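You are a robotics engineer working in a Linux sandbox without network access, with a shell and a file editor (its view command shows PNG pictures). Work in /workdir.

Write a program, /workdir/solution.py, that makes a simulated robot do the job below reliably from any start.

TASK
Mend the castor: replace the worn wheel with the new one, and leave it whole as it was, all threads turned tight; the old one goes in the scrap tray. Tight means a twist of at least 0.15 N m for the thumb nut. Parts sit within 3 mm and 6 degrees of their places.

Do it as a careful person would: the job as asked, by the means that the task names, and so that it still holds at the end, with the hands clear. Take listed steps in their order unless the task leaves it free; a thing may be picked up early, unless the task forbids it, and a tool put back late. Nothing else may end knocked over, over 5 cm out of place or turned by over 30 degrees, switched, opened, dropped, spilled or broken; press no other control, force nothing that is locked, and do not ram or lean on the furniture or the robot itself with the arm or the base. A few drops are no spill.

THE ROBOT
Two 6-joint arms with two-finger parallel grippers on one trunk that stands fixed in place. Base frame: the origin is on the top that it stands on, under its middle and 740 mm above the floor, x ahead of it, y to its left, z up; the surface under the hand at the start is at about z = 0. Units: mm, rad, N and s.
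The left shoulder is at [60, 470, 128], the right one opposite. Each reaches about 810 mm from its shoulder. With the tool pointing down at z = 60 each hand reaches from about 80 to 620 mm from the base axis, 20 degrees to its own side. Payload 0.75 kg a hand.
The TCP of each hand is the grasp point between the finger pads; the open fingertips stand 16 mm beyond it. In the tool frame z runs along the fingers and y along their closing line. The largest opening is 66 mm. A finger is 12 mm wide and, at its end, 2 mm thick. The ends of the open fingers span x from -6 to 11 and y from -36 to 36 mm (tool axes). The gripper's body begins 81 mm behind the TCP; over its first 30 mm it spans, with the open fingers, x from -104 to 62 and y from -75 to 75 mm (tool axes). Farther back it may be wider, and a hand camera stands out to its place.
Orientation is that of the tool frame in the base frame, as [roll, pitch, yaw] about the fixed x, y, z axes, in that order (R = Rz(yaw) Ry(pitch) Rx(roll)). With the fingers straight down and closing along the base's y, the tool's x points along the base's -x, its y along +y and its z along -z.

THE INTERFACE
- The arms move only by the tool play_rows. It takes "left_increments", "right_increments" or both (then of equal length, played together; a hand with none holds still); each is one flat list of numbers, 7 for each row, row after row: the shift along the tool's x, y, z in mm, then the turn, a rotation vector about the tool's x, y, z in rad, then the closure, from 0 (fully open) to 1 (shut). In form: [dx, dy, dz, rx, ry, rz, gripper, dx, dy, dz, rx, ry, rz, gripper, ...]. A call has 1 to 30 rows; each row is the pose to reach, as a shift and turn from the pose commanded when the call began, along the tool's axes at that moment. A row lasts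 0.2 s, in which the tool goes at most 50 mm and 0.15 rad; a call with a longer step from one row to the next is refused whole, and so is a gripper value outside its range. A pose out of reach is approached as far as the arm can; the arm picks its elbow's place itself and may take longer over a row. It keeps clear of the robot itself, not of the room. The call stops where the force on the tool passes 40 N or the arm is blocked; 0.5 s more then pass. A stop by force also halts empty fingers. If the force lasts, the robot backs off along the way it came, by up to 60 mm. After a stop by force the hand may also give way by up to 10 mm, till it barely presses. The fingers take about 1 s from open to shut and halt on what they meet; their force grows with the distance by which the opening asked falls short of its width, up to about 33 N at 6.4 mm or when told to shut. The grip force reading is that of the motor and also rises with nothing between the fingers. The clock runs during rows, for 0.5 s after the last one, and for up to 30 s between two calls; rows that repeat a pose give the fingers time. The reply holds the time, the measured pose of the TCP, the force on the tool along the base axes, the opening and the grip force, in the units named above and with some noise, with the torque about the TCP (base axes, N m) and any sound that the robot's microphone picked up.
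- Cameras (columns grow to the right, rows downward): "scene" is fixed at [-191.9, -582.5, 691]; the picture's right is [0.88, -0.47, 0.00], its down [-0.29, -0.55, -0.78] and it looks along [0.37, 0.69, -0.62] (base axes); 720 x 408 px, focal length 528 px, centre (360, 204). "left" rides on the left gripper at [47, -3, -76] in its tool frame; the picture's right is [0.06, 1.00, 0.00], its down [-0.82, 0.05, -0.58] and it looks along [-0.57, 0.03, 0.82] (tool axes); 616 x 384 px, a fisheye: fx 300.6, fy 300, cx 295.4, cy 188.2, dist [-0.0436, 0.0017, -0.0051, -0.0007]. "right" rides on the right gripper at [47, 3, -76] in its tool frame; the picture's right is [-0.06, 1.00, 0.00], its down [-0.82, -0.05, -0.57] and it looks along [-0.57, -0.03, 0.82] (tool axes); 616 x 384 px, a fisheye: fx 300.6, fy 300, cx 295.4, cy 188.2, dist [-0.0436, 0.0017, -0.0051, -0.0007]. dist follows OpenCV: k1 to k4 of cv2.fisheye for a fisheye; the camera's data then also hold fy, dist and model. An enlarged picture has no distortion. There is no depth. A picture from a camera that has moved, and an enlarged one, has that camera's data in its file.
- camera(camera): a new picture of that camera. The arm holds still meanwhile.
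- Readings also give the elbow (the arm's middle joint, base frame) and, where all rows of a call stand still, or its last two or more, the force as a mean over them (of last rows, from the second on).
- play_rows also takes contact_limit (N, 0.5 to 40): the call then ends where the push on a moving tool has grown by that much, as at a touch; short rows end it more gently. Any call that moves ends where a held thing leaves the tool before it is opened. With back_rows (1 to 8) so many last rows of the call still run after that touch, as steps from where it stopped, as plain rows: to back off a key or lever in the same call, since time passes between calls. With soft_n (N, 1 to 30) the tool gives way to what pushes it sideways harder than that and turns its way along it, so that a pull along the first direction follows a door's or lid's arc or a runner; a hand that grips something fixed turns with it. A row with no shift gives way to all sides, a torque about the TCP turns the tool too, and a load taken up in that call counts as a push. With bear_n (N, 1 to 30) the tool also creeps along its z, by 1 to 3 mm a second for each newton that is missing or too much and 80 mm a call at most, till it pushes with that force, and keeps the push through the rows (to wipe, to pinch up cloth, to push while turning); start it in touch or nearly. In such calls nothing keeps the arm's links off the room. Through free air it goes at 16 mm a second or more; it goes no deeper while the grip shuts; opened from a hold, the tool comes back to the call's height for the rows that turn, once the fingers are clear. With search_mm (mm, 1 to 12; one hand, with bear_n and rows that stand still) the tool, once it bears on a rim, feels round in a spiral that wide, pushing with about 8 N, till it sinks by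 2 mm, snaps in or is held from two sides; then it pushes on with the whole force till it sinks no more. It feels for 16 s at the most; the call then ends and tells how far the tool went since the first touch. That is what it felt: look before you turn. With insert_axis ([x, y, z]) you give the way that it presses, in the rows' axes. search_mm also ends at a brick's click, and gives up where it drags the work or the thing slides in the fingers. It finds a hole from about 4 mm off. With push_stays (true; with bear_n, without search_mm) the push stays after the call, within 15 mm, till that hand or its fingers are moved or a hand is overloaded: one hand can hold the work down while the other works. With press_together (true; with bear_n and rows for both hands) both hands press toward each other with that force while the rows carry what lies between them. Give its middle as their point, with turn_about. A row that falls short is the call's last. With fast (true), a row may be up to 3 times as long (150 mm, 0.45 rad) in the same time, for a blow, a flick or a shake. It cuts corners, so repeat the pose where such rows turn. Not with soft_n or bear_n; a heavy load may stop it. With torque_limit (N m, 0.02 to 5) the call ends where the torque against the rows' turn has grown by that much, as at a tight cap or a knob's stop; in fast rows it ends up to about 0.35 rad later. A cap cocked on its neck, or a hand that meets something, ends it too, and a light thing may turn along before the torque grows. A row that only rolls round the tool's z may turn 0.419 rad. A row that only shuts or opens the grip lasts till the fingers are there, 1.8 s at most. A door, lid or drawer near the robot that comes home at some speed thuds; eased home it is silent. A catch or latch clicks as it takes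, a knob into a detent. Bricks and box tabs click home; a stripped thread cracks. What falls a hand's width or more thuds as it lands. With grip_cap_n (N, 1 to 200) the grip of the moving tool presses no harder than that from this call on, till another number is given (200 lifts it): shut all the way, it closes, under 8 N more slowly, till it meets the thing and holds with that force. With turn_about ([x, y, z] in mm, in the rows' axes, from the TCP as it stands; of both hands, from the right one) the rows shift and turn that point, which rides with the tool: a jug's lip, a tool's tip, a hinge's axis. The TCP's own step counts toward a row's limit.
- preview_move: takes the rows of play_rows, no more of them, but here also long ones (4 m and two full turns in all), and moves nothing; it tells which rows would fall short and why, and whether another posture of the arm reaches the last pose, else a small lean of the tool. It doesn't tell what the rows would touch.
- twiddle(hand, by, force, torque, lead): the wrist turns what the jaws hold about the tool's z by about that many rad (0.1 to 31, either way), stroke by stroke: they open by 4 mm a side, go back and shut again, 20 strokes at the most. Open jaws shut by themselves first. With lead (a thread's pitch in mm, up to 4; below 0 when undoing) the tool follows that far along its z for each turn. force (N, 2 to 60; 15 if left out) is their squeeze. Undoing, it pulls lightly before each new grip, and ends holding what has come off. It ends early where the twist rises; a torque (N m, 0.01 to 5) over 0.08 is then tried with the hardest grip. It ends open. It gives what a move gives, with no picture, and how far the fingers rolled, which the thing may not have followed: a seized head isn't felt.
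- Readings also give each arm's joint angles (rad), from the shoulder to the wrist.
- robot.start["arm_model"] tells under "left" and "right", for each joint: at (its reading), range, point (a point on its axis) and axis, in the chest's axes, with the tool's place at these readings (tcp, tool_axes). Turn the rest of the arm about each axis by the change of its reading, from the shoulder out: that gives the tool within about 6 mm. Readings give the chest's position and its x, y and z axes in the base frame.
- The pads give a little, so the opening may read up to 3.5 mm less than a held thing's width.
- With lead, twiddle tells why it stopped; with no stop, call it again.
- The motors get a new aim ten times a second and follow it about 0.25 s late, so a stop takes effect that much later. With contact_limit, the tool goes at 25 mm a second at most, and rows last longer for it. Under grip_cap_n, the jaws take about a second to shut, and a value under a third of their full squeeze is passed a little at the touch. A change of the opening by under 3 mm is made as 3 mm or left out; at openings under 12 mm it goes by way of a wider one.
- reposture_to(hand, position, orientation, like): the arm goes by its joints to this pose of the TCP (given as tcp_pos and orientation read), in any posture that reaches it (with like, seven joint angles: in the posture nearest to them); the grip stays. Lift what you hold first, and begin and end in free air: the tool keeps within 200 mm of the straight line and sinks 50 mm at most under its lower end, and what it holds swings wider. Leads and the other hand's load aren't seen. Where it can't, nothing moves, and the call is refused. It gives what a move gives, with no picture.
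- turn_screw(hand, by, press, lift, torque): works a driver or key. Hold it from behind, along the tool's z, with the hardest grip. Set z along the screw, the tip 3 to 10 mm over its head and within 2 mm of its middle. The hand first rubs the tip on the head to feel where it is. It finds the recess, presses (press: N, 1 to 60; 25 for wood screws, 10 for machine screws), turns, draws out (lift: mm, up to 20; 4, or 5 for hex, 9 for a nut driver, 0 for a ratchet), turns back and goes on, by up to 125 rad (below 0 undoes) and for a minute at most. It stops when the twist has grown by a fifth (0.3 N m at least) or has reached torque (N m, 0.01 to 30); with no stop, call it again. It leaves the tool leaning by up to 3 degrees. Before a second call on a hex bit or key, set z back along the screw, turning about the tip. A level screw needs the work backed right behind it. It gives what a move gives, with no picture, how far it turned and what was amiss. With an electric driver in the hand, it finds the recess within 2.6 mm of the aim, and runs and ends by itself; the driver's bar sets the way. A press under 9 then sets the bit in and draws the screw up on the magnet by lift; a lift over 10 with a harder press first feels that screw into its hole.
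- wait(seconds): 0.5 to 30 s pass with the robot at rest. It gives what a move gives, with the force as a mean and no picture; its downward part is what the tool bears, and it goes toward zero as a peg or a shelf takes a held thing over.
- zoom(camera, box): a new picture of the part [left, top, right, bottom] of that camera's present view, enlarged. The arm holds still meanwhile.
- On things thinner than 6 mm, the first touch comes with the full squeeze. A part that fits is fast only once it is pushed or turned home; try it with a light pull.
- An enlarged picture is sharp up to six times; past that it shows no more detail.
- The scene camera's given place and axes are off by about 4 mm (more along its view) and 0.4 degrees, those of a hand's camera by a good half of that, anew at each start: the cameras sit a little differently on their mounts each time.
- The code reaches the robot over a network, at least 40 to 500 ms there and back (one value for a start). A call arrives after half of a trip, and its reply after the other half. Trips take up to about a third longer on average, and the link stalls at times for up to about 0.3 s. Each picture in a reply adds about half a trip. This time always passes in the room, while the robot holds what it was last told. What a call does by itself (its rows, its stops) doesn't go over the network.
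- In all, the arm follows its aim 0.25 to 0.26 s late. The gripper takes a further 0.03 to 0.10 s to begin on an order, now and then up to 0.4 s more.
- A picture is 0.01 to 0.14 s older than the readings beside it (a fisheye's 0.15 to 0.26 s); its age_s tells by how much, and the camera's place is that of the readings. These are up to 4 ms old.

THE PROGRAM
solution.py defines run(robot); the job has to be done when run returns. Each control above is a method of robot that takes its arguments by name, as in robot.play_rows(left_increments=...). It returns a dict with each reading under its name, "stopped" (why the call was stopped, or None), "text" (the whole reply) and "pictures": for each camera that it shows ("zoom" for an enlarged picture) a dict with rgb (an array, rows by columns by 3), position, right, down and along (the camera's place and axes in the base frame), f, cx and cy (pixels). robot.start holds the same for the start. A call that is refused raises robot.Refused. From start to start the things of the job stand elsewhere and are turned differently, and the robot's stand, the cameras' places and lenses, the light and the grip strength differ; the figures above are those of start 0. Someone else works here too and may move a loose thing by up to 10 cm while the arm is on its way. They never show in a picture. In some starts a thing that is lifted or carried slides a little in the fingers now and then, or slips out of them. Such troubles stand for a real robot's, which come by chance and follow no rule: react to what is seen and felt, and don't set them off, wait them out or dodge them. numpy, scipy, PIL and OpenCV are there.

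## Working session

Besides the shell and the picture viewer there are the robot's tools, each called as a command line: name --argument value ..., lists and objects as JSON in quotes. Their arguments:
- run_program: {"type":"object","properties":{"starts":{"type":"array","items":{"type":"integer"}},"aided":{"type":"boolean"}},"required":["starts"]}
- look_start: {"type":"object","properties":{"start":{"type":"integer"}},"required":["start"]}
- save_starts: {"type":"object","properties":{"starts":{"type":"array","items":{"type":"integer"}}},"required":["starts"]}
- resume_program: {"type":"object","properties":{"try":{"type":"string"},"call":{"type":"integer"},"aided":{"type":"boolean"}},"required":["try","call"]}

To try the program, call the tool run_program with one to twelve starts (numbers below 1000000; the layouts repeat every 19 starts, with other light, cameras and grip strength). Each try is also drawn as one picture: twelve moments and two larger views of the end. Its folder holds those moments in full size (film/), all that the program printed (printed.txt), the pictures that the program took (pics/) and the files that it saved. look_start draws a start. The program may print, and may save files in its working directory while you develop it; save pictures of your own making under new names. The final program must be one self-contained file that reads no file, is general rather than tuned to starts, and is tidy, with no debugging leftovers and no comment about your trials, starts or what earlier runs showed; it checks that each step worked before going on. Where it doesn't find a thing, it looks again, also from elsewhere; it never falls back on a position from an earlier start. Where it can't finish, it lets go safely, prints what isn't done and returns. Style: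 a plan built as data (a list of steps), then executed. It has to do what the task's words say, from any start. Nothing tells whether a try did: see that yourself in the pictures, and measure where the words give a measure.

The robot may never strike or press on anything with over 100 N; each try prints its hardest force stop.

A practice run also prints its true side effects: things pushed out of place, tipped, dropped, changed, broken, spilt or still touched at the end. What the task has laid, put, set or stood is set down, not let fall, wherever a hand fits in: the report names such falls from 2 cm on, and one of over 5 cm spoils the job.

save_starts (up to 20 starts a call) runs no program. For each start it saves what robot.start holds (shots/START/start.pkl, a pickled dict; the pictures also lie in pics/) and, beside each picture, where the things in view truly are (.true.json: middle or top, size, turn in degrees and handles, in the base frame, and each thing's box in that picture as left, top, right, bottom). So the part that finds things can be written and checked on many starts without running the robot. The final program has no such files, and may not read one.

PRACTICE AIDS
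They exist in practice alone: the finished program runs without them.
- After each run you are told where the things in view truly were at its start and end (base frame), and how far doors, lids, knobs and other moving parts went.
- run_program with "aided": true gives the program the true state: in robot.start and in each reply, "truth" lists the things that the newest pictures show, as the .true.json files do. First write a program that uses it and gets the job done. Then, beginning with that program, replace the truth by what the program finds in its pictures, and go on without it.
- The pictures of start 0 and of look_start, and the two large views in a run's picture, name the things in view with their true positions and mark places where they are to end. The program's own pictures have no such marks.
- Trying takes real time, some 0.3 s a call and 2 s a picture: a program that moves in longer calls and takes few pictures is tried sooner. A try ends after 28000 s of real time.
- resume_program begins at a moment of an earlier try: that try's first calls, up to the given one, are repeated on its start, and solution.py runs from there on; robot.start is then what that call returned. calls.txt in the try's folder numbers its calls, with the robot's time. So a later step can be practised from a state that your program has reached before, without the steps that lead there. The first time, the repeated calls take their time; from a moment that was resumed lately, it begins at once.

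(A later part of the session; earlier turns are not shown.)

```bash
cd /workdir; cat mk.sh; cat dev/lib0.py dev/kin0.py; cat dev/e17.py; cat dev/e12.py dev/e13.py dev/e15.py dev/e16.py; cat dev/cal2.py; cat dev/hand0.py
```

```text
cat dev/lib0.py dev/kin0.py dev/vis0.py dev/hand0.py dev/$1.py > solution.py
import numpy as np, pickle, time
from scipy.spatial.transform import Rotation as Rot
np.set_printoptions(precision=2,suppress=True,linewidth=150)
DOWN=np.diag([-1.,1,-1])
def Rz(a): return Rot.from_rotvec([0,0,a]).as_matrix()
def Rv(v): return Rot.from_rotvec(v).as_matrix()
def logR(R): return Rot.from_matrix(R).as_rotvec()
class Rig:
    def __init__(s,robot):
        s.robot=robot; s.last=robot.start; s.grip={'left':0.,'right':0.}; s.log=[]; s.truth=robot.start.get('truth')
    def call(s,name,show=False,**k):
        r=getattr(s.robot,name)(**k)
        if 'left_tcp_pos' in r: s.last=r
        if r.get('truth') is not None: s.truth=r['truth']
        s.log.append((name,k,r))
        if show: print(name,r['text'])
        return r
    def pos(s,h): return np.array(s.last[h+'_tcp_pos'],float)
    def R(s,h): return Rot.from_euler('xyz',s.last[h+'_orientation']).as_matrix()
    def state(s,h,tag=''):
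        r=s.last
        print(tag,'t',r['time_s'],s.pos(h),'rot',np.degrees(logR(s.R(h)@DOWN.T)),'F',r[h+'_wrist_force'],'M',r[h+'_moment'],'w',r[h+'_gripper_width'],r[h+'_grip_force'],'stop',r['stopped'],[l for l in r['text'].split('\n') if not l.startswith(('left_','right_','time_s','chest'))])
    def shift(s,h,d,w=(0,0,0),grip=None,step=30.,hold=0,**k):
        if grip is not None: s.grip[h]=grip
        R=s.R(h); d=R.T@np.array(d,float); w=R.T@np.array(w,float)
        n=int(min(30-hold,max(1,np.ceil(np.linalg.norm(d)/step),np.ceil(np.linalg.norm(w)/0.12))))
        rows=[]
        for i in list(range(1,n+1))+[n]*hold: rows+=[float(x) for x in (*(d*i/n),*(w*i/n),s.grip[h])]
        return s.call('play_rows',**{h+'_increments':rows},**k)
    def go(s,h,p,R=None,**k):
        w=(0,0,0) if R is None else logR(R@s.R(h).T)
        return s.shift(h,np.array(p,float)-s.pos(h),w,**k)
    def thing(s,name):
        return [t for t in s.truth if t['name']==name and 'centre' in t][0]
    def save(s,f='log.pkl'): pickle.dump((s.robot.start,s.log),open(f,'wb'))
class Kin:
    def __init__(s,model,chest):
        k=[0,1,3,4,5,6]; s.k=k
        s.q0=np.array(model['at'])[k]; s.pt=np.array(model['point'])[k]+chest; ax=np.array(model['axis'])[k]
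        s.ax=ax/np.linalg.norm(ax,axis=1)[:,None]; s.tcp=np.array(model['tcp'])+chest
        U,_,Vt=np.linalg.svd(np.array(model['tool_axes']).T); s.R=U@Vt
    def fk(s,q):
        R=np.eye(3); t=np.zeros(3); A=[];P=[]
        for a,p,d in zip(s.ax,s.pt,q-s.q0):
            A.append(R@a); P.append(R@p+t); Q=Rv(a*d); t=t+R@(p-Q@p); R=R@Q
        tcp=R@s.tcp+t; A=np.array(A)
        return tcp,R@s.R,np.vstack([np.cross(A,tcp-np.array(P)).T,A.T])
    def ik(s,p,R,q):
        q=np.array(q,float)
        for _ in range(30):
            p1,R1,J=s.fk(q); e=np.r_[p-p1,logR(R@R1.T)]
            if np.linalg.norm(e[:3])<1e-3 and np.linalg.norm(e[3:])<1e-5: break
            dq=np.linalg.solve(J,e); q+=dq*min(1,.4/np.abs(dq).max())
        return q
def run(robot):
    last=robot.start; T={t['name']:t for t in last['truth'] if 'centre' in t}; c=np.array(T['hub cap']['centre'])*[1,1,0]
    data=[]
    def pose(h): return np.array(last[h+'_tcp_pos']),Rotation.from_euler('xyz',last[h+'_orientation']).as_matrix()
    def go(h,p,yaw,lean,cur,grip=0.):
        nonlocal last
        p0,R0=pose(h); y0,l0=cur; res=rotvec(R0@attitude(y0,l0).T)
        n=int(max(2,np.ceil(np.linalg.norm(p-p0)/30),np.ceil(np.hypot(yaw-y0,lean-l0)/.11))); t=np.arange(1,n+1)/n
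        R=rotation(np.outer(1-t,res))@attitude(y0+(yaw-y0)*t,l0+(lean-l0)*t)
        w0=p0-200*R0[:,2]; w1=p-200*R[-1][:,2]; P=w0+np.outer(t,w1-w0)+200*R[:,:,2]; P[:,2]=p0[2]+t*(p[2]-p0[2])
        for k in range(0,n,30):
            rows=np.c_[(P[k:k+30]-p0)@R0,rotvec(R0.T@R[k:k+30]),np.full(len(P[k:k+30]),grip)]
            last=robot.play_rows(**{h+'_increments':rows.ravel().tolist()}); p0,R0=P[k:k+30][-1],R[k:k+30][-1]
        if 'short' in last['text'] or last['stopped']: print(h,p,yaw,lean,last['stopped'],[l for l in last['text'].split('\n') if 'short' in l])
    cur={'left':(0,0),'right':(0,0)}
    go('left',np.array([230,380,260.]),0,0,cur['left']); go('right',np.array([230,-380,260.]),0,0,cur['right'])
    for h,sg in (('left',1),('right',-1)):
        K=Chain(robot.start['arm_model'][h],np.array([0,0,128.])); rng=np.random.default_rng(3); poses=[]
        while len(poses)<16:
            k=len(poses)
            if k<2: p=c+[0,0,(210,150)[k]]; yaw=rng.uniform(-.3,.3); lean=rng.uniform(-.1,.7)
            elif k<10: p=c+[0,0,rng.uniform(135,160)]; yaw=rng.uniform(-1.6,1.6); lean=rng.uniform(-.2,.65)
            else:
                a=rng.uniform(.8,2.2)*sg; p=c+[130*np.cos(a),130*np.sin(a),rng.uniform(130,170)]; yaw=(a-sg*np.pi)+rng.uniform(-.3,.3); lean=rng.uniform(-.2,.4)
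            w=p-200*attitude(yaw,lean)[:,2]; s=np.array([60,470*sg,128])
            if np.linalg.norm(w-s)<585 and w[0]>65+.235*(470-sg*w[1]) and abs(yaw+sg*1.2)<2.8: poses.append((p,yaw,lean))
        for p,yaw,lean in poses:
            go(h,p,yaw,lean,cur[h]); cur[h]=(yaw,lean)
            r=robot.zoom(camera=h,box=[130,0,470,300]); data.append((h,{k:v for k,v in last.items() if k!='pictures'},r['pictures']['zoom']))
        go(h,np.array([230,380*sg,260.]),0,0,cur[h])
    pickle.dump((robot.start['arm_model'],c,data),open('data.pkl','wb'))
def run(robot):
    g,L,H=restore(robot,'015_start3'); c=np.array([240,-20,0.]); H.slack*=0; H.grip=.3
    def V(n): return np.array(g.thing(n)['centre'])*[1,1,0]
    H.see_jig(c)
    w=V('thumb nut'); o=np.array([1.,0,0])
    H.move(w+[0,0,140],DOWN,grip=.4); H.settle(w+o+[0,0,45],DOWN,tol=1,step=20); H.view(); H.settle(w+o+[0,0,18.5],DOWN,tol=1,step=5); H.state('at')
    H.jaws(1); H.state(); H.view()
    for z in (30,60,140):
        H.move(w+[0,0,z],DOWN,step=10); H.state(); show(g,'thumb nut')
    H.move(c+[0,0,140],DOWN,step=15); H.state(); H.see_jig(c); show(g,'thumb nut')
    H.settle(c+o+[0,0,120],DOWN,n=6); H.see_jig(c); H.state('over'); show(g,'thumb nut')
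    keep(g,L,H)
def run(robot):
    g,L,H=restore(robot,'016_start3'); c=np.array([240,-20,0.])
    H.move(c+[2,2,112],DOWN,step=3); H.state('near'); show(g,'thumb nut')
    r=H.rows([[0,0,0,0,0,0,1]]*5,bear_n=4,search_mm=4); H.state('search'); print(r['text']); show(g,'thumb nut'); H.view([240,60,360,200])
    H.jaws(.42); H.state('open'); show(g,'thumb nut')
    roll(H,-2.); H.see_jig(c); R=H.R; R=Rz(2)@DOWN
    for i in range(16):
        nz=g.thing('thumb nut')['foot_top_z'][0]
        H.settle(c+[0,0,nz+18.5],R,tol=.9,n=3,step=4); H.state('  back'); H.jaws(1); H.state('  shut')
        r=roll(H,4.,dz=.8,torque_limit=.12); H.state('turned'); show(g,'thumb nut')
        if r['stopped']: print(r['text']); break
        H.jaws(.42); roll(H,-4.); 
    keep(g,L,H)
def run(robot):
    g,L,H=restore(robot,'018_start3'); c=np.array([240,-20,0.])
    def V(n): return np.array(g.thing(n)['centre'])*[1,1,0]
    H.jaws(.3); show(g,'thumb nut'); H.move(c+[0,0,140],H.R,step=10); H.move(c+[0,0,140],DOWN); H.see_jig(c); show(g,'thumb nut')
    w=V('hub cap'); o=np.array([2.,0,0])
    H.move(w+[0,0,140],DOWN,grip=0); H.settle(w+o+[0,0,60],DOWN,tol=1,step=20); H.view(); H.settle(w+o+[0,0,24],DOWN,tol=1,step=5); H.state('at')
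    H.jaws(1); H.state(); H.view()
    for z in (40,150):
        H.move(w+[0,0,z],DOWN,step=10); H.state(); show(g,'hub cap')
    H.move(c+[0,0,150],DOWN,step=15); H.state(); H.see_jig(c); show(g,'hub cap')
    H.settle(c+o+[0,0,128],DOWN,n=6); H.see_jig(c); H.state('over'); show(g,'hub cap')
    keep(g,L,H)
    for i in range(22):
        r=H.rows([[0,0,2.,0,0,0,1]]*3); H.state('step'); show(g,'hub cap')
        if r['right_wrist_force'][2]>30 or r['stopped']: break
    H.jaws(0); H.move(c+[0,0,140],DOWN,step=10); H.see_jig(c); show(g,'hub cap')
    print(g.truth)
def run(robot):
    g,L,H=restore(robot,'019_start3'); c=np.array([240,-20,0.]); o=np.array([2.,0,0])
    H.view([240,60,360,200])
    H.jaws(.8); H.settle(c+o+[0,0,123],DOWN,step=4); H.state('over'); H.move(c+o+[0,0,116],DOWN,step=2)
    for i in range(16):
        r=H.rows([[0,0,2.,0,0,0,H.grip]]*3); H.state('step'); show(g,'hub cap')
        if r['right_wrist_force'][2]>30 or r['stopped']: break
    H.move(c+[0,0,140],DOWN,step=10); H.jaws(0); H.see_jig(c); show(g,'hub cap'); H.view([240,60,360,200])
exec(open('/workdir/dev/off.py').read())
from scipy.optimize import least_squares
def pin(p,f=520.,cx=308,cy=300,W=616,H=400):
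    u,v=np.meshgrid((np.arange(W)-cx)/f,(np.arange(H)-cy)/f); r=np.hypot(u,v)+1e-9; t=np.arctan(r); k=p['dist']
    d=t*(1+k[0]*t**2+k[1]*t**4+k[2]*t**6+k[3]*t**8)/r
    rgb=cv2.remap(p['rgb'],(p['f']*u*d+p['cx']).astype('f4'),(p['fy']*v*d+p['cy']).astype('f4'),cv2.INTER_CUBIC)
    return dict(p,rgb=rgb,f=f,cx=cx,cy=cy)
V=[]
for s in range(int(sys.argv[1]) if len(sys.argv)>1 else 19):
    d=pickle.load(open(f'shots/{s}/start.pkl','rb'))
    for h in ('left','right'):
        v=View(pin(d['pictures'][h])); R=Rot.from_euler('xyz',d[h+'_orientation']).as_matrix()
        v.p=R.T@(v.p-d[h+'_tcp_pos']); v.R=R.T@v.R; v.R0,v.p0=v.R.copy(),v.p.copy(); V.append(v)
print(V[0].p,V[0].R,V[1].p)
F=dict(xa=-6.,xb=6.,z=16.,t=2.,xa2=-9.,xb2=10.,t2=9.,i2=0.)
FING=(lambda c:c.mean(-1),lambda a,b:(a.mean(-1)<.55)&(b.mean(-1)>a.mean(-1)+.25))
def fing(d,w=33.):
    return [(np.array([(x,sg*(w+y),d['z']) for x in (d['xa'],d['xb']) for y in (0,d['t'])]+[(x,sg*(w+y),-4) for x in (d['xa2'],d['xb2']) for y in (d['i2'],d['t2'])]),FING,4) for sg in (-1,1)]
d=dict(F)
for rnd in range(4):
    M=[];ims=[]
    for v in V:
        S=fing(d)
        for reach in ((25,12,6) if rnd<2 else (4,3)):
            i,j,u=match(v,S,reach); P=np.concatenate([s[0] for s in S])
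            ok=~((P[i,2]<0)&(P[j,2]<0)); i,j,u=i[ok],j[ok],u[ok]
            def res(x):
                uv=v.proj(P,v.R0,v.p0+x); return line_res(uv[i],uv[j],u)
            x,r,H=robust_fit(res,v.p-v.p0,np.ones(3)*3,max(.7,reach/6)); v.p=v.p0+x
        M.append((i,j,u)); ims.append(draw(v,S,u,1))
    keys=[k for k in d if k!='i2']
    def res(x):
        dd=dict(d,**dict(zip(keys,x))); P=np.concatenate([s[0] for s in fing(dd)]); out=[]
        for n,(v,(i,j,u)) in enumerate(zip(V,M)):
            e=x[len(keys)+3*n:][:3]; uv=v.proj(P,v.R0,v.p0+e); rr=line_res(uv[i],uv[j],u); out+=[np.sign(rr)*np.sqrt(np.log1p(rr**2)),e/2]
        out.append([(dd[k]-F[k])*.1 for k in keys])
        return np.concatenate(out)
    r=least_squares(res,np.r_[[d[k] for k in keys],np.concatenate([v.p-v.p0 for v in V])],x_scale='jac',max_nfev=12)
    d.update(zip(keys,r.x.round(2).tolist())); print(d,np.median(abs(r.fun)))
    E=r.x[len(keys):].reshape(-1,3)
    for v,e in zip(V,E): v.p=v.p0+e
print(E.mean(0),E.std(0)); print(E.T)
sheet(ims[:6],3,'v/a.png')
SLACK=np.array([.001,.009,.003,.001,.001,.001])
BOX=[150,0,450,300]
class Hand:
    def __init__(s,g,h):
        s.g,s.h=g,h; s.K=Kin(MODEL[h],np.array([0,0,128.]))
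        s.Q=np.eye(3); s.d=np.zeros(3); s.mount=np.zeros(3); s.slack=np.zeros(6); s.grip=0.
    def q(s): return s.K.ik(s.g.pos(s.h),s.g.R(s.h),np.array(s.g.last[s.h+'_joint angles'])[s.K.k])
    @property
    def p(s): return s.g.pos(s.h)+s.d
    @property
    def R(s): return s.Q@s.g.R(s.h)
    def state(s,tag=''):
        r=s.g.last;h=s.h
        print(tag,'#%d t%.0f'%(len(s.g.log),r['time_s']),s.p.round(1),np.degrees(logR(s.R@DOWN.T)).round(1),'F',r[h+'_wrist_force'],'M',r[h+'_moment'],'w',r[h+'_gripper_width'],r[h+'_grip_force'],(r['stopped'] or '')[:70],[l for l in r['text'].split('\n') if not l.startswith(('left_','right_','time_s','chest','stopped in','left joints','right joints'))] or '')
    def move(s,p,R=None,step=30.,turn=.1,hold=0,grip=None,**k):
        if grip is not None: s.grip=grip
        p0,R0=s.p,s.R; p=np.array(p,float); w=np.zeros(3) if R is None else logR(R@R0.T)
        n=int(min(30-hold,max(1,np.ceil(np.linalg.norm(p-p0)/step),np.ceil(np.linalg.norm(w)/turn))))
        q0=s.q(); cp,cR,_=s.K.fk(q0+s.slack); q=q0; sl=s.slack.copy(); rows=[]; qa=q0.copy()
        for i in range(1,n+1):
            q=s.K.ik(p0+(p-p0)*i/n-s.d,s.Q.T@Rv(w*i/n)@R0,q)
            big=abs(q-qa)>.0006; sl=np.where(big,np.sign(q-qa)*SLACK,sl); qa=np.where(big,q,qa)
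            pp,RR,_=s.K.fk(q+sl); rows.append([*(cR.T@(pp-cp)),*logR(cR.T@RR),s.grip])
        rows+=rows[-1:]*hold
        r=s.g.call('play_rows',**{s.h+'_increments':[float(x) for x in np.ravel(rows)]},**k)
        s.slack=np.clip(q+sl-s.q(),-SLACK,SLACK)
        return r
    def settle(s,p,R,tol=.5,n=4,**k):
        for i in range(n):
            e=np.array(p)-s.p
            if np.hypot(*e[:2])<tol and abs(e[2])<2*tol and np.linalg.norm(logR(R@s.R.T))<.01: break
            s.move(p,R,**k)
        return i
    def rows(s,rows,**k):
        return s.g.call('play_rows',**{s.h+'_increments':[float(x) for x in np.ravel(rows)]},**k)
    def jaws(s,grip,n=1,**k):
        s.grip=grip; return s.rows([[0,0,0,0,0,0,grip]]*n,**k)
    def view(s,box=BOX):
        v=View(s.g.call('zoom',camera=s.h,box=box)['pictures']['zoom']); R=s.g.R(s.h); p=s.g.pos(s.h)
        v.Rt=R.T@v.R; v.pt=R.T@(v.p-p)+s.mount
        v.R=s.R@v.Rt; v.p=s.p+s.R@v.pt; v.R0,v.p0=v.R.copy(),v.p.copy()
        return v
    def calibrate(s):
        v=s.view(); v.R,p0=v.Rt,v.pt; v.p=p0; S=fingers(); P=np.concatenate([x[0] for x in S])
        for reach in (25,12,6,3):
            i,j,u=match(v,S,reach); ok=~((P[i,2]<0)&(P[j,2]<0)); i,j,u=i[ok],j[ok],u[ok]
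            def res(x):
                uv=v.proj(P,v.R,p0+x); return line_res(uv[i],uv[j],u)
            x,r,H=robust_fit(res,v.p-p0,np.ones(3)*3,max(.7,reach/6)); v.p=p0+x
        s.mount=s.mount+x; print('mount',s.mount,len(r),np.median(abs(r)))
    def see_jig(s,c,reaches=(12,6,3)):
        v=s.view(); i,j,u,r=fit_camera(v,place(jig_solids(JIG),c),reaches)
        Rt=v.R@v.Rt.T; s.Q=Rt@s.g.R(s.h).T; s.d=v.p-Rt@v.pt-s.g.pos(s.h)
        print('   jig n',len(r),'res %.2f'%np.median(abs(r)),'Q',np.degrees(logR(s.Q)),'d',s.d)
        return v
def show(g,*names):
    for t in g.truth:
        if 'centre' in t and t['name'] not in ('leaflet','scrap tray'): print('      ',t['name'],t['centre'],t['size'],t['yaw'],t['tilt'],t['foot_top_z'])
def keep(g,*hands):
    pickle.dump((MODEL,[(h.h,h.Q,h.d,h.mount,h.slack,h.grip) for h in hands]),open('state.pkl','wb'))
def restore(robot,run):
    global MODEL
    g=Rig(robot); g.call('wait',seconds=.5)
    MODEL,hs=pickle.load(open('/workdir/runs/%s/state.pkl'%run,'rb')); out=[]
    for h,*a in hs:
        H=Hand(g,h); H.Q,H.d,H.mount,H.slack,H.grip=a; out.append(H)
    return (g,*out)
def show(g,*names):
    for t in g.truth:
        if 'centre' in t and t['name'] in names: print('      ',t['name'],t['centre'],t['yaw'],t['tilt'],t['foot_top_z'])
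def roll(H,a,grip=None,dz=0,**k):
    if grip is not None: H.grip=grip
    n=int(np.ceil(abs(a)/.4))
    return H.rows([[0,0,dz*i/n,0,0,a*i/n,H.grip] for i in range(1,n+1)],**k)
```

```bash
cd /workdir; ls runs/013_start3 runs/013_start3/pics runs/02*_start3/pics runs/021_start1/pics; cat runs/020_start3/calls.txt | tail -30; cat start0/pics/000_left.json; cat dev/e7.py dev/e8.py dev/e10.py dev/e11.py
```

```text
runs/013_start3:
calls.txt
film
film.png
pics
printed.txt
solution.py
state.pkl

runs/013_start3/pics:
056_scene.json
056_scene.png
062_zoom.json
062_zoom.png
064_zoom.json
064_zoom.png
066_zoom.json
066_zoom.png
069_zoom.json
069_zoom.png
078_zoom.json
078_zoom.png
105_zoom.json
105_zoom.png
131_zoom.json
131_zoom.png
148_zoom.json
148_zoom.png
155_zoom.json
155_zoom.png
171_zoom.json
171_zoom.png

runs/020_start3/pics:
486_zoom.json
486_zoom.png
488_zoom.json
488_zoom.png
514_zoom.json
514_zoom.png
515_zoom.json
515_zoom.png

runs/021_start1/pics:
000_left.json
000_left.png
000_right.json
000_right.png
000_scene.json
000_scene.png
005_zoom.json
005_zoom.png
008_zoom.json
008_zoom.png
010_zoom.json
010_zoom.png
012_zoom.json
012_zoom.png
015_zoom.json
015_zoom.png
017_zoom.json
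017_zoom.png
019_zoom.json
019_zoom.png
022_zoom.json
022_zoom.png
025_zoom.json
025_zoom.png
027_zoom.json
027_zoom.png
030_zoom.json
030_zoom.png
032_zoom.json
032_zoom.png
034_zoom.json
034_zoom.png
037_zoom.json
037_zoom.png
039_zoom.json
039_zoom.png
041_zoom.json
041_zoom.png
045_zoom.json
045_zoom.png
048_zoom.json
048_zoom.png
050_zoom.json
050_zoom.png
052_zoom.json
052_zoom.png
055_zoom.json
055_zoom.png
057_zoom.json
057_zoom.png
060_zoom.json
060_zoom.png
062_zoom.json
062_zoom.png
065_zoom.json
065_zoom.png
067_zoom.json
067_zoom.png
070_zoom.json
070_zoom.png
072_zoom.json
072_zoom.png
074_zoom.json
074_zoom.png
077_zoom.json
077_zoom.png
079_zoom.json
079_zoom.png
081_zoom.json
081_zoom.png
425 586.4 s play_rows
426 586.6 s zoom
427 587.9 s wait
428 588.1 s zoom
429 589.7 s play_rows
430 591.0 s play_rows
431 591.9 s play_rows
432 592.7 s play_rows
433 593.7 s play_rows
434 595.0 s play_rows
435 596.3 s play_rows
436 597.6 s play_rows
437 598.9 s play_rows
438 600.2 s play_rows
439 601.5 s play_rows
440 602.8 s play_rows
441 604.1 s play_rows
442 605.4 s play_rows
443 606.7 s play_rows
444 608.0 s play_rows
445 609.2 s play_rows
446 610.6 s play_rows
447 611.9 s play_rows
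448 613.2 s play_rows
449 614.5 s play_rows
450 615.7 s play_rows
451 617.0 s play_rows
452 618.5 s play_rows
453 618.7 s zoom
454 619.0 s zoom
{"position": [222.1, 102.1, 368.6], "right": [-0.0566, 0.9983, 0.0157], "down": [0.8211, 0.0376, 0.5696], "along": [0.5679, 0.0451, -0.8218], "f": 300.6, "cx": 295.4, "cy": 188.2, "fy": 300.0, "dist": [-0.0436, 0.0017, -0.0051, -0.0007], "model": "fisheye", "age_s": 0.198}def run(robot):
    g,L,H=restore(robot,'009_start3'); c=np.array([240,-20,0.])
    H.move(c+[0,0,135],DOWN); data=[]
    rng=np.random.default_rng(1); K=H.K; qc=H.q()
    # single steps of each size from rest, joint by joint, watched over time
    def step(dq,hold):
        nonlocal qc
        cp,cR,_=K.fk(qc); qc=qc+dq; p,R,_=K.fk(qc)
        H.rows([[*(cR.T@(p-cp)),*logR(cR.T@R),0]]*(1+hold)); data.append((qc.copy(),H.q(),g.last['time_s']))
    u=np.array([.5,2,-1,1,1,1])*.001
    for a in (10,-20,20,-10,4,4,-8,-4,8,-14,12):
        step(u*a,0)
        for i in range(4): step(u*0,0)
        step(u*0,15)
    pickle.dump(data,open('data.pkl','wb'))
def run(robot):
    g,L,H=restore(robot,'009_start3'); c=np.array([240,-20,0.])
    rng=np.random.default_rng(1); K=H.K
    def joints(dqs):
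        q=H.q(); cp,cR,_=K.fk(q); rows=[]
        for dq in dqs:
            p,R,_=K.fk(q+dq); rows.append([*(cR.T@(p-cp)),*logR(cR.T@R),0])
        H.rows(rows)
    def full(p): return K.ik(p-H.d,H.Q.T@DOWN,H.q())-H.q()
    def part(p,idx):
        J=K.fk(H.q())[2][:3,idx]; dq=np.zeros(6); dq[idx]=np.linalg.solve(J,p-H.p); return dq
    AMP=np.array([.005,.035,-.018,.008,.008,.008])
    def dith(dq,amp=AMP): return [dq+amp*a for a in (1,-1,.85,-.7,.55,-.45,.35,-.25,.15,-.08,0)]
    W=np.array([0,0,0,1,1,0.])
    S={'plain':lambda p,i:joints([full(p)]),
       'dither':lambda p,i:joints(dith(full(p))),
       'dither2+wrist':lambda p,i:joints(dith(full(p)) if i<2 else [part(p,[1,3,4])]),
       'dither2+wristdither':lambda p,i:joints(dith(full(p)) if i<2 else dith(part(p,[1,3,4]),AMP*W)),
       }
    for name,f in S.items():
        E=[]
        for k in range(6):
            p=c+[0,0,125]+rng.normal(size=3)*[6,6,3]
            joints([full(p+[0,0,25])]*2); joints([full(p)]*2); e=[H.p-p]
            for i in range(5): f(p,i); e.append(H.p-p)
            E.append(e)
        E=np.array(E); print(name,'\n  lat',np.sqrt(np.mean(E[...,0]**2+E[...,1]**2,0)),'max',np.hypot(E[...,0],E[...,1]).max(0),'\n  z  ',np.sqrt(np.mean(E[...,2]**2,0)))
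def run(robot):
    g,L,H=restore(robot,'013_start3'); c=np.array([240,-20,0.]); off=np.array([2.,0,0])
    def V(n): return np.array(g.thing(n)['centre'])*[1,1,0]
    def put(n,spot,z):
        H.move([*spot[:2],H.p[2]],DOWN); H.move([*spot[:2],z+25],DOWN,step=20); H.settle([*spot[:2],z+15],DOWN,tol=1.5)
        H.move([*spot[:2],z-14],DOWN,step=2,contact_limit=5); H.state('put'); show(g,n)
        H.jaws(max(0,1-(g.last['right_gripper_width']+14)/66)); H.move([*spot[:2],70],DOWN,step=15); H.view(); show(g,n); H.move([*spot[:2],140],DOWN)
    H.jaws(1); H.move(c+[0,0,135],H.R,step=4); H.state('nut up'); show(g,'thumb nut'); H.move(c+[0,0,135],DOWN); H.see_jig(c)
    put('thumb nut',[300,-140],18)
    H.move(c+[0,0,140],DOWN,grip=0); H.see_jig(c); H.jaws(.33)
    H.settle(c+off+[0,0,105],DOWN,step=8,tol=1); H.see_jig(c); H.settle(c+off+[0,0,92],DOWN,step=4,tol=1); H.state('spacer'); H.jaws(1); H.state(); H.view()
    H.move(c+off+[0,0,135],DOWN,step=3); H.state('up'); show(g,'spacer'); H.see_jig(c)
    put('spacer',[380,-150],18)
    H.move(c+[0,0,140],DOWN,grip=0); H.see_jig(c)
    H.settle(c+off+[0,0,100],DOWN,step=8,tol=1); H.see_jig(c); H.settle(c+off+[0,0,73],DOWN,step=4,tol=1); H.state('wheel'); H.jaws(1); H.state(); H.view()
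    H.move(c+off+[0,0,135],DOWN,step=3); H.state('up'); show(g,'worn wheel'); H.see_jig(c)
    put('worn wheel',[240,-280],25)
    for p in ([0,0,140],[-40,0,120],[0,0,120]):
        H.settle(c+p,DOWN,tol=2); H.see_jig(c)
    H.view([240,60,360,200])
    H.move([250,-300,200],DOWN)
    # the left hand fits the new wheel
    L.calibrate(); L.move(c+[0,0,200],DOWN); L.see_jig(c,(40,20,10,5,3)); L.move(c+[0,0,140],DOWN); L.see_jig(c)
    w=V('new wheel'); L.move(w+[0,0,140],DOWN); L.view(); L.settle(w+off+[0,0,60],DOWN,tol=1); L.view()
    L.settle(w+off+[0,0,21],DOWN,tol=1,step=5); L.state('at wheel'); L.view(); L.jaws(1); L.state(); show(g,'new wheel')
    L.move(w+[0,0,135],DOWN); L.move(c+off+[0,0,135],DOWN); L.see_jig(c); L.settle(c+off+[0,0,122],DOWN,n=6); L.see_jig(c); L.state('over'); show(g,'new wheel')
    keep(g,L,H)
def run(robot):
    g,L,H=restore(robot,'014_start3'); c=np.array([240,-20,0.]); off=np.array([2.,0,0])
    def V(n): return np.array(g.thing(n)['centre'])*[1,1,0]
    L.move(c+off+[0,0,55],DOWN,step=3,contact_limit=8); L.state('wheel on'); show(g,'new wheel'); L.view()
    L.jaws(0); L.move(c+[0,0,140],DOWN,step=10); L.see_jig(c); show(g,'new wheel'); L.move([250,350,200],DOWN)
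    def pick(n,z,grip,o):
        w=V(n); H.move(w+[0,0,140],DOWN,grip=grip); H.settle(w+o+[0,0,45],DOWN,tol=1,step=20); H.view(); H.settle(w+o+[0,0,z],DOWN,tol=1,step=5); H.state('at '+n)
        H.jaws(1); H.state(); H.view(); H.move(w+[0,0,140],DOWN); H.move(c+[0,0,140],DOWN); H.see_jig(c); show(g,n)
    pick('spacer',18,.3,off)
    H.settle(c+off+[0,0,118],DOWN,n=6); H.see_jig(c); H.state('over'); show(g,'spacer')
    H.move(c+off+[0,0,75],DOWN,step=3,contact_limit=8); H.state('spacer on'); show(g,'spacer')
    H.jaws(.3); H.move(c+[0,0,140],DOWN,step=10); H.see_jig(c); show(g,'spacer')
    pick('thumb nut',18.5,.4,off*0)
    R=Rz(2.5)@DOWN; H.move(c+[0,0,130],R); H.see_jig(c)
    H.settle(c+[0,0,120],R,n=6); H.see_jig(c); H.state('over'); show(g,'thumb nut')
    H.move(c+[0,0,95],R,step=2,contact_limit=5); H.state('nut on'); show(g,'thumb nut')
    for i in range(14):
        r=roll(H,4.,torque_limit=.25); H.state('turned'); show(g,'thumb nut')
        if r['stopped']: break
        nz=g.thing('thumb nut')['foot_top_z'][0]
        H.jaws(.42); roll(H,-4.); 
        H.settle(c+[0,0,nz+18.5],R,tol=.9,n=3,step=4); H.jaws(1)
    keep(g,L,H)
```

View /workdir/start0/pics/000_scene.png

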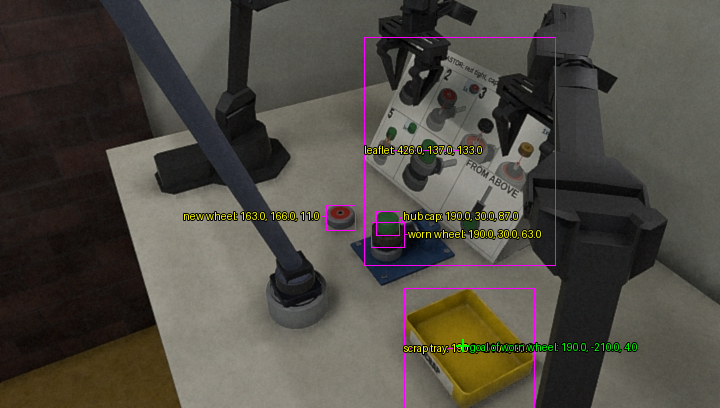

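```bash
cd /workdir; ls runs/01[3-9]_start3/pics/*.png runs/020_start3/pics/*.png | wc -l; python3 dev/sheet.py v/a.png 4 0.8 $(ls runs/01[3-5]_start3/pics/*zoom.png | head -12); cat dev/sheet.py; cat runs/013_start3/printed.txt | cut -c1-220 | head -60
```

```text
67
import sys,glob,numpy as np
from PIL import Image, ImageDraw
# usage: sheet.py out cols gamma files...
out,cols,gam=sys.argv[1],int(sys.argv[2]),float(sys.argv[3])
fs=sys.argv[4:]
ims=[Image.open(f).convert('RGB') for f in fs]
W=max(i.width for i in ims);H=max(i.height for i in ims)
rows=(len(ims)+cols-1)//cols
S=Image.new('RGB',(W*cols,H*rows))
for k,i in enumerate(ims):
    a=(255*(np.array(i)/255.)**gam).astype('uint8'); i=Image.fromarray(a)
    ImageDraw.Draw(i).text((4,2),fs[k].split('/')[-1],fill=(255,255,0))
    S.paste(i,(W*(k%cols),H*(k//cols)))
S.save(out)
roll q7=2.75 #4 t55 [241.2 -17.6 124.3] [  0.1  -0.2 -85.8] F [2.0, 4.8, -1.4] M [-0.02, -0.02, 0.0] w 37.8 0.1  
   jig n 421 res 0.11 Q [1.31 0.91 3.44] d [-2.77  3.16 -1.85]
roll q7=0.76 #6 t57 [241.9 -17.3 124.9] [ 0.2 -0.1 28.4] F [0.6, 0.5, -4.0] M [0.12, -0.1, 0.02] w 37.8 0.0  
   jig n 443 res 0.11 Q [1.08 0.86 3.37] d [-4.34  1.83 -1.64]
roll q7=-1.24 #8 t59 [241.  -17.5 125.5] [ -0.3  -0.6 142.7] F [3.9, 9.2, 1.1] M [-0.11, 0.05, 0.03] w 37.8 0.1  
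   jig n 325 res 0.08 Q [1.24 0.73 3.35] d [-2.37  0.94 -1.38]
roll q7=2.74 #10 t62 [242.5 -19.1 126. ] [  0.6  -0.1 -85.3] F [0.1, 0.6, -2.6] M [0.04, -0.07, 0.0] w 37.8 0.0  
   jig n 414 res 0.11 Q [1.26 0.84 3.47] d [-2.63  3.27 -1.75]
at #16 t68 [240.  -20.3 100.1] [ -0.5  -0.3 -85.9] F [-2.9, -7.0, -1.0] M [0.11, -0.09, -0.03] w 37.8 0.1  
shut #17 t69 [240.1 -20.2 100.2] [ -0.5  -0.3 -85.9] F [-2.3, -4.4, 0.7] M [0.09, -0.08, 0.02] w 24.0 33.3  
turned #18 t72 [239.4 -18.6 100.8] [ -0.1   0.5 143.1] F [-1.0, -2.3, 3.1] M [0.11, -0.08, -0.04] w 23.8 32.6  
       thumb nut [240.0, -20.0, 89.0] 141.0 0 [83.0, 94.0]
   back #24 t78 [240.6 -20.9 101.6] [  0.1  -0.1 -86.2] F [3.3, 8.2, -0.5] M [-0.12, 0.14, 0.01] w 37.8 0.0  
turned #26 t82 [239.7 -19.1 102.2] [  0.1  -0.8 142.6] F [1.4, 4.6, -1.6] M [0.04, 0.18, -0.02] w 23.8 32.8  
       thumb nut [240.0, -20.0, 90.0] 1.0 0 [84.0, 95.0]
   back #29 t87 [240.  -19.5 103.3] [  0.5   0.3 -86.1] F [-0.7, -3.1, -1.2] M [0.06, -0.08, 0.03] w 37.8 0.0  
turned #31 t91 [239.2 -18.7 104.1] [  0.5  -0.3 142. ] F [0.0, 1.1, 3.3] M [-0.06, 0.17, -0.05] w 24.8 33.4  
       thumb nut [240.0, -20.0, 90.0] -132.0 0 [85.0, 96.0]
   back #33 t95 [240.4 -19.3 103.7] [  0.2   0.3 -86.2] F [-0.3, -0.7, 0.1] M [0.07, -0.05, 0.03] w 37.8 0.0  
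turned #35 t99 [239.8 -19.1 104.3] [  0.2  -0.4 141.8] F [0.7, 1.5, 4.4] M [-0.13, 0.18, -0.02] w 24.6 32.8  
       thumb nut [240.0, -20.0, 91.0] 97.0 0 [86.0, 97.0]
   back #37 t103 [240.1 -19.1 103.2] [  0.3   0.2 -86.2] F [0.7, 3.3, 1.4] M [-0.11, 0.03, 0.0] w 38.6 0.1  
turned #39 t106 [240.1 -19.  103.6] [  0.3  -0.6 141.6] F [-0.1, -0.3, 0.7] M [0.07, 0.11, -0.05] w 23.8 33.2  
       thumb nut [240.0, -20.0, 92.0] -36.0 0 [86.0, 97.0]
   back #42 t111 [239.7 -20.  103.4] [  0.1   0.2 -86.3] F [1.5, 2.9, 1.0] M [-0.14, 0.03, -0.01] w 37.8 0.1  
turned #44 t115 [239.2 -18.8 104.1] [  0.6  -0.5 142.1] F [-1.8, -1.2, 0.5] M [0.0, 0.19, -0.03] w 24.8 33.2  
       thumb nut [240.0, -20.0, 93.0] -168.0 0 [87.0, 98.0]
   back #46 t119 [240.7 -19.4 103.7] [  0.3   0.3 -86.2] F [1.3, 3.8, 1.2] M [-0.16, 0.07, -0.01] w 38.9 0.0  
turned #48 t123 [239.7 -19.3 104. ] [  0.5  -0.5 141.8] F [1.5, 4.1, 4.2] M [-0.21, 0.23, -0.08] w 24.6 32.9  
       thumb nut [240.0, -20.0, 93.0] 61.0 0 [88.0, 99.0]
   back #53 t129 [240.4 -20.4 107.7] [ -0.1  -0.  -85.9] F [-0.1, 0.3, -2.5] M [-0.08, -0.01, 0.0] w 38.6 0.1  
turned #55 t133 [240.1 -19.2 108.8] [  0.1  -0.2 142.9] F [0.4, 0.6, -0.6] M [-0.16, 0.09, 0.01] w 23.8 33.0  
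       thumb nut [240.0, -20.0, 94.0] -72.0 0 [89.0, 100.0]
   back #58 t138 [239.9 -19.5 108.6] [  0.2   0.1 -86.1] F [0.8, 2.4, 1.2] M [-0.01, 0.06, 0.03] w 38.6 0.0  
turned #60 t142 [238.4 -18.2 108.8] [  0.1  -0.4 142.8] F [0.0, 1.1, 3.3] M [0.12, 0.02, -0.02] w 24.6 32.7  
       thumb nut [240.0, -20.0, 95.0] 156.0 0 [90.0, 101.0]
   back #63 t146 [239.7 -19.6 107.4] [  0.1  -0.1 -85.8] F [1.4, 2.6, 1.7] M [-0.15, -0.02, 0.04] w 38.6 0.1  
turned #65 t150 [239.3 -19.1 107.5] [ -0.   -0.3 143.2] F [-0.6, 0.0, 0.1] M [0.13, -0.11, 0.02] w 24.6 33.1  
       thumb nut [240.0, -20.0, 96.0] 25.0 0 [90.0, 101.0]
   back #67 t154 [239.4 -19.6 107.1] [ -0.   -0.  -85.4] F [1.2, 3.5, 1.3] M [-0.16, 0.03, 0.01] w 38.6 0.1  
turned #69 t158 [239.6 -19.4 106.8] [ -0.1  -0.2 143.1] F [1.4, 3.4, 2.1] M [-0.08, -0.06, -0.01] w 23.8 33.1  
       thumb nut [240.0, -20.0, 95.0] -106.0 0 [90.0, 101.0]
   back #72 t163 [239.5 -19.8 107.3] [ -0.1  -0.1 -86.1] F [-0.4, 0.3, -2.3] M [0.05, -0.08, 0.01] w 37.8 0.0  
turned #74 t166 [240.3 -19.2 108.9] [ -0.   -0.3 142.3] F [0.1, 3.8, 0.5] M [0.02, -0.02, -0.01] w 24.8 33.3  
       thumb nut [240.0, -20.0, 97.0] 121.0 0 [91.0, 102.0]
   back #78 t172 [239.7 -20.  108.9] [  0.1   0.1 -86.3] F [2.8, 9.1, 0.2] M [-0.1, 0.03, -0.02] w 37.8 0.1  
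turned #80 t176 [239.1 -18.9 109.2] [  0.1  -0.6 142.7] F [1.1, 5.0, 0.4] M [0.17, 0.03, -0.02] w 24.3 33.6  
       thumb nut [240.0, -20.0, 96.0] -10.0 0 [90.0, 101.0]
   back #85 t182 [240.2 -19.5 108.2] [ -0.2  -0.1 -86.3] F [-1.0, -2.5, 1.1] M [-0.12, -0.01, 0.0] w 38.3 0.1  
turned #87 t186 [240.  -18.8 108.3] [  0.1   0.2 142.8] F [0.2, -3.0, 1.8] M [-0.06, -0.04, 0.0] w 24.0 32.7  
       thumb nut [240.0, -20.0, 96.0] -141.0 0 [90.0, 101.0]
   back #92 t192 [240.7 -20.4 106.9] [ -0.1  -0.5 -86.2] F [4.6, 9.7, 0.3] M [-0.11, 0.09, -0.02] w 38.1 0.1  
turned #94 t196 [238.7 -18.9 109.2] [ -0.2  -0.9 143.1] F [1.5, 6.1, -2.3] M [0.11, -0.08, 0.03] w 24.8 33.1  
       thumb nut [240.0, -21.0, 98.0] 87.0 1 [92.0, 103.0]
   back #97 t200 [239.5 -20.7 109.1] [  0.5  -0.1 -85.7] F [2.1, 4.3, 0.7] M [-0.17, 0.07, -0.05] w 37.8 0.0  
turned #99 t204 [238.9 -18.8 110.1] [ -0.1  -0.9 142.6] F [1.2, 3.9, -0.6] M [0.15, -0.05, 0.02] w 24.8 32.9  
       thumb nut [240.0, -20.0, 96.0] -54.0 1 [90.0, 102.0]
   back #104 t211 [240.5 -19.5 108.3] [ -0.1   0.1 -85.8] F [1.0, 5.5, -0.6] M [-0.12, 0.13, -0.01] w 37.8 0.1  
```

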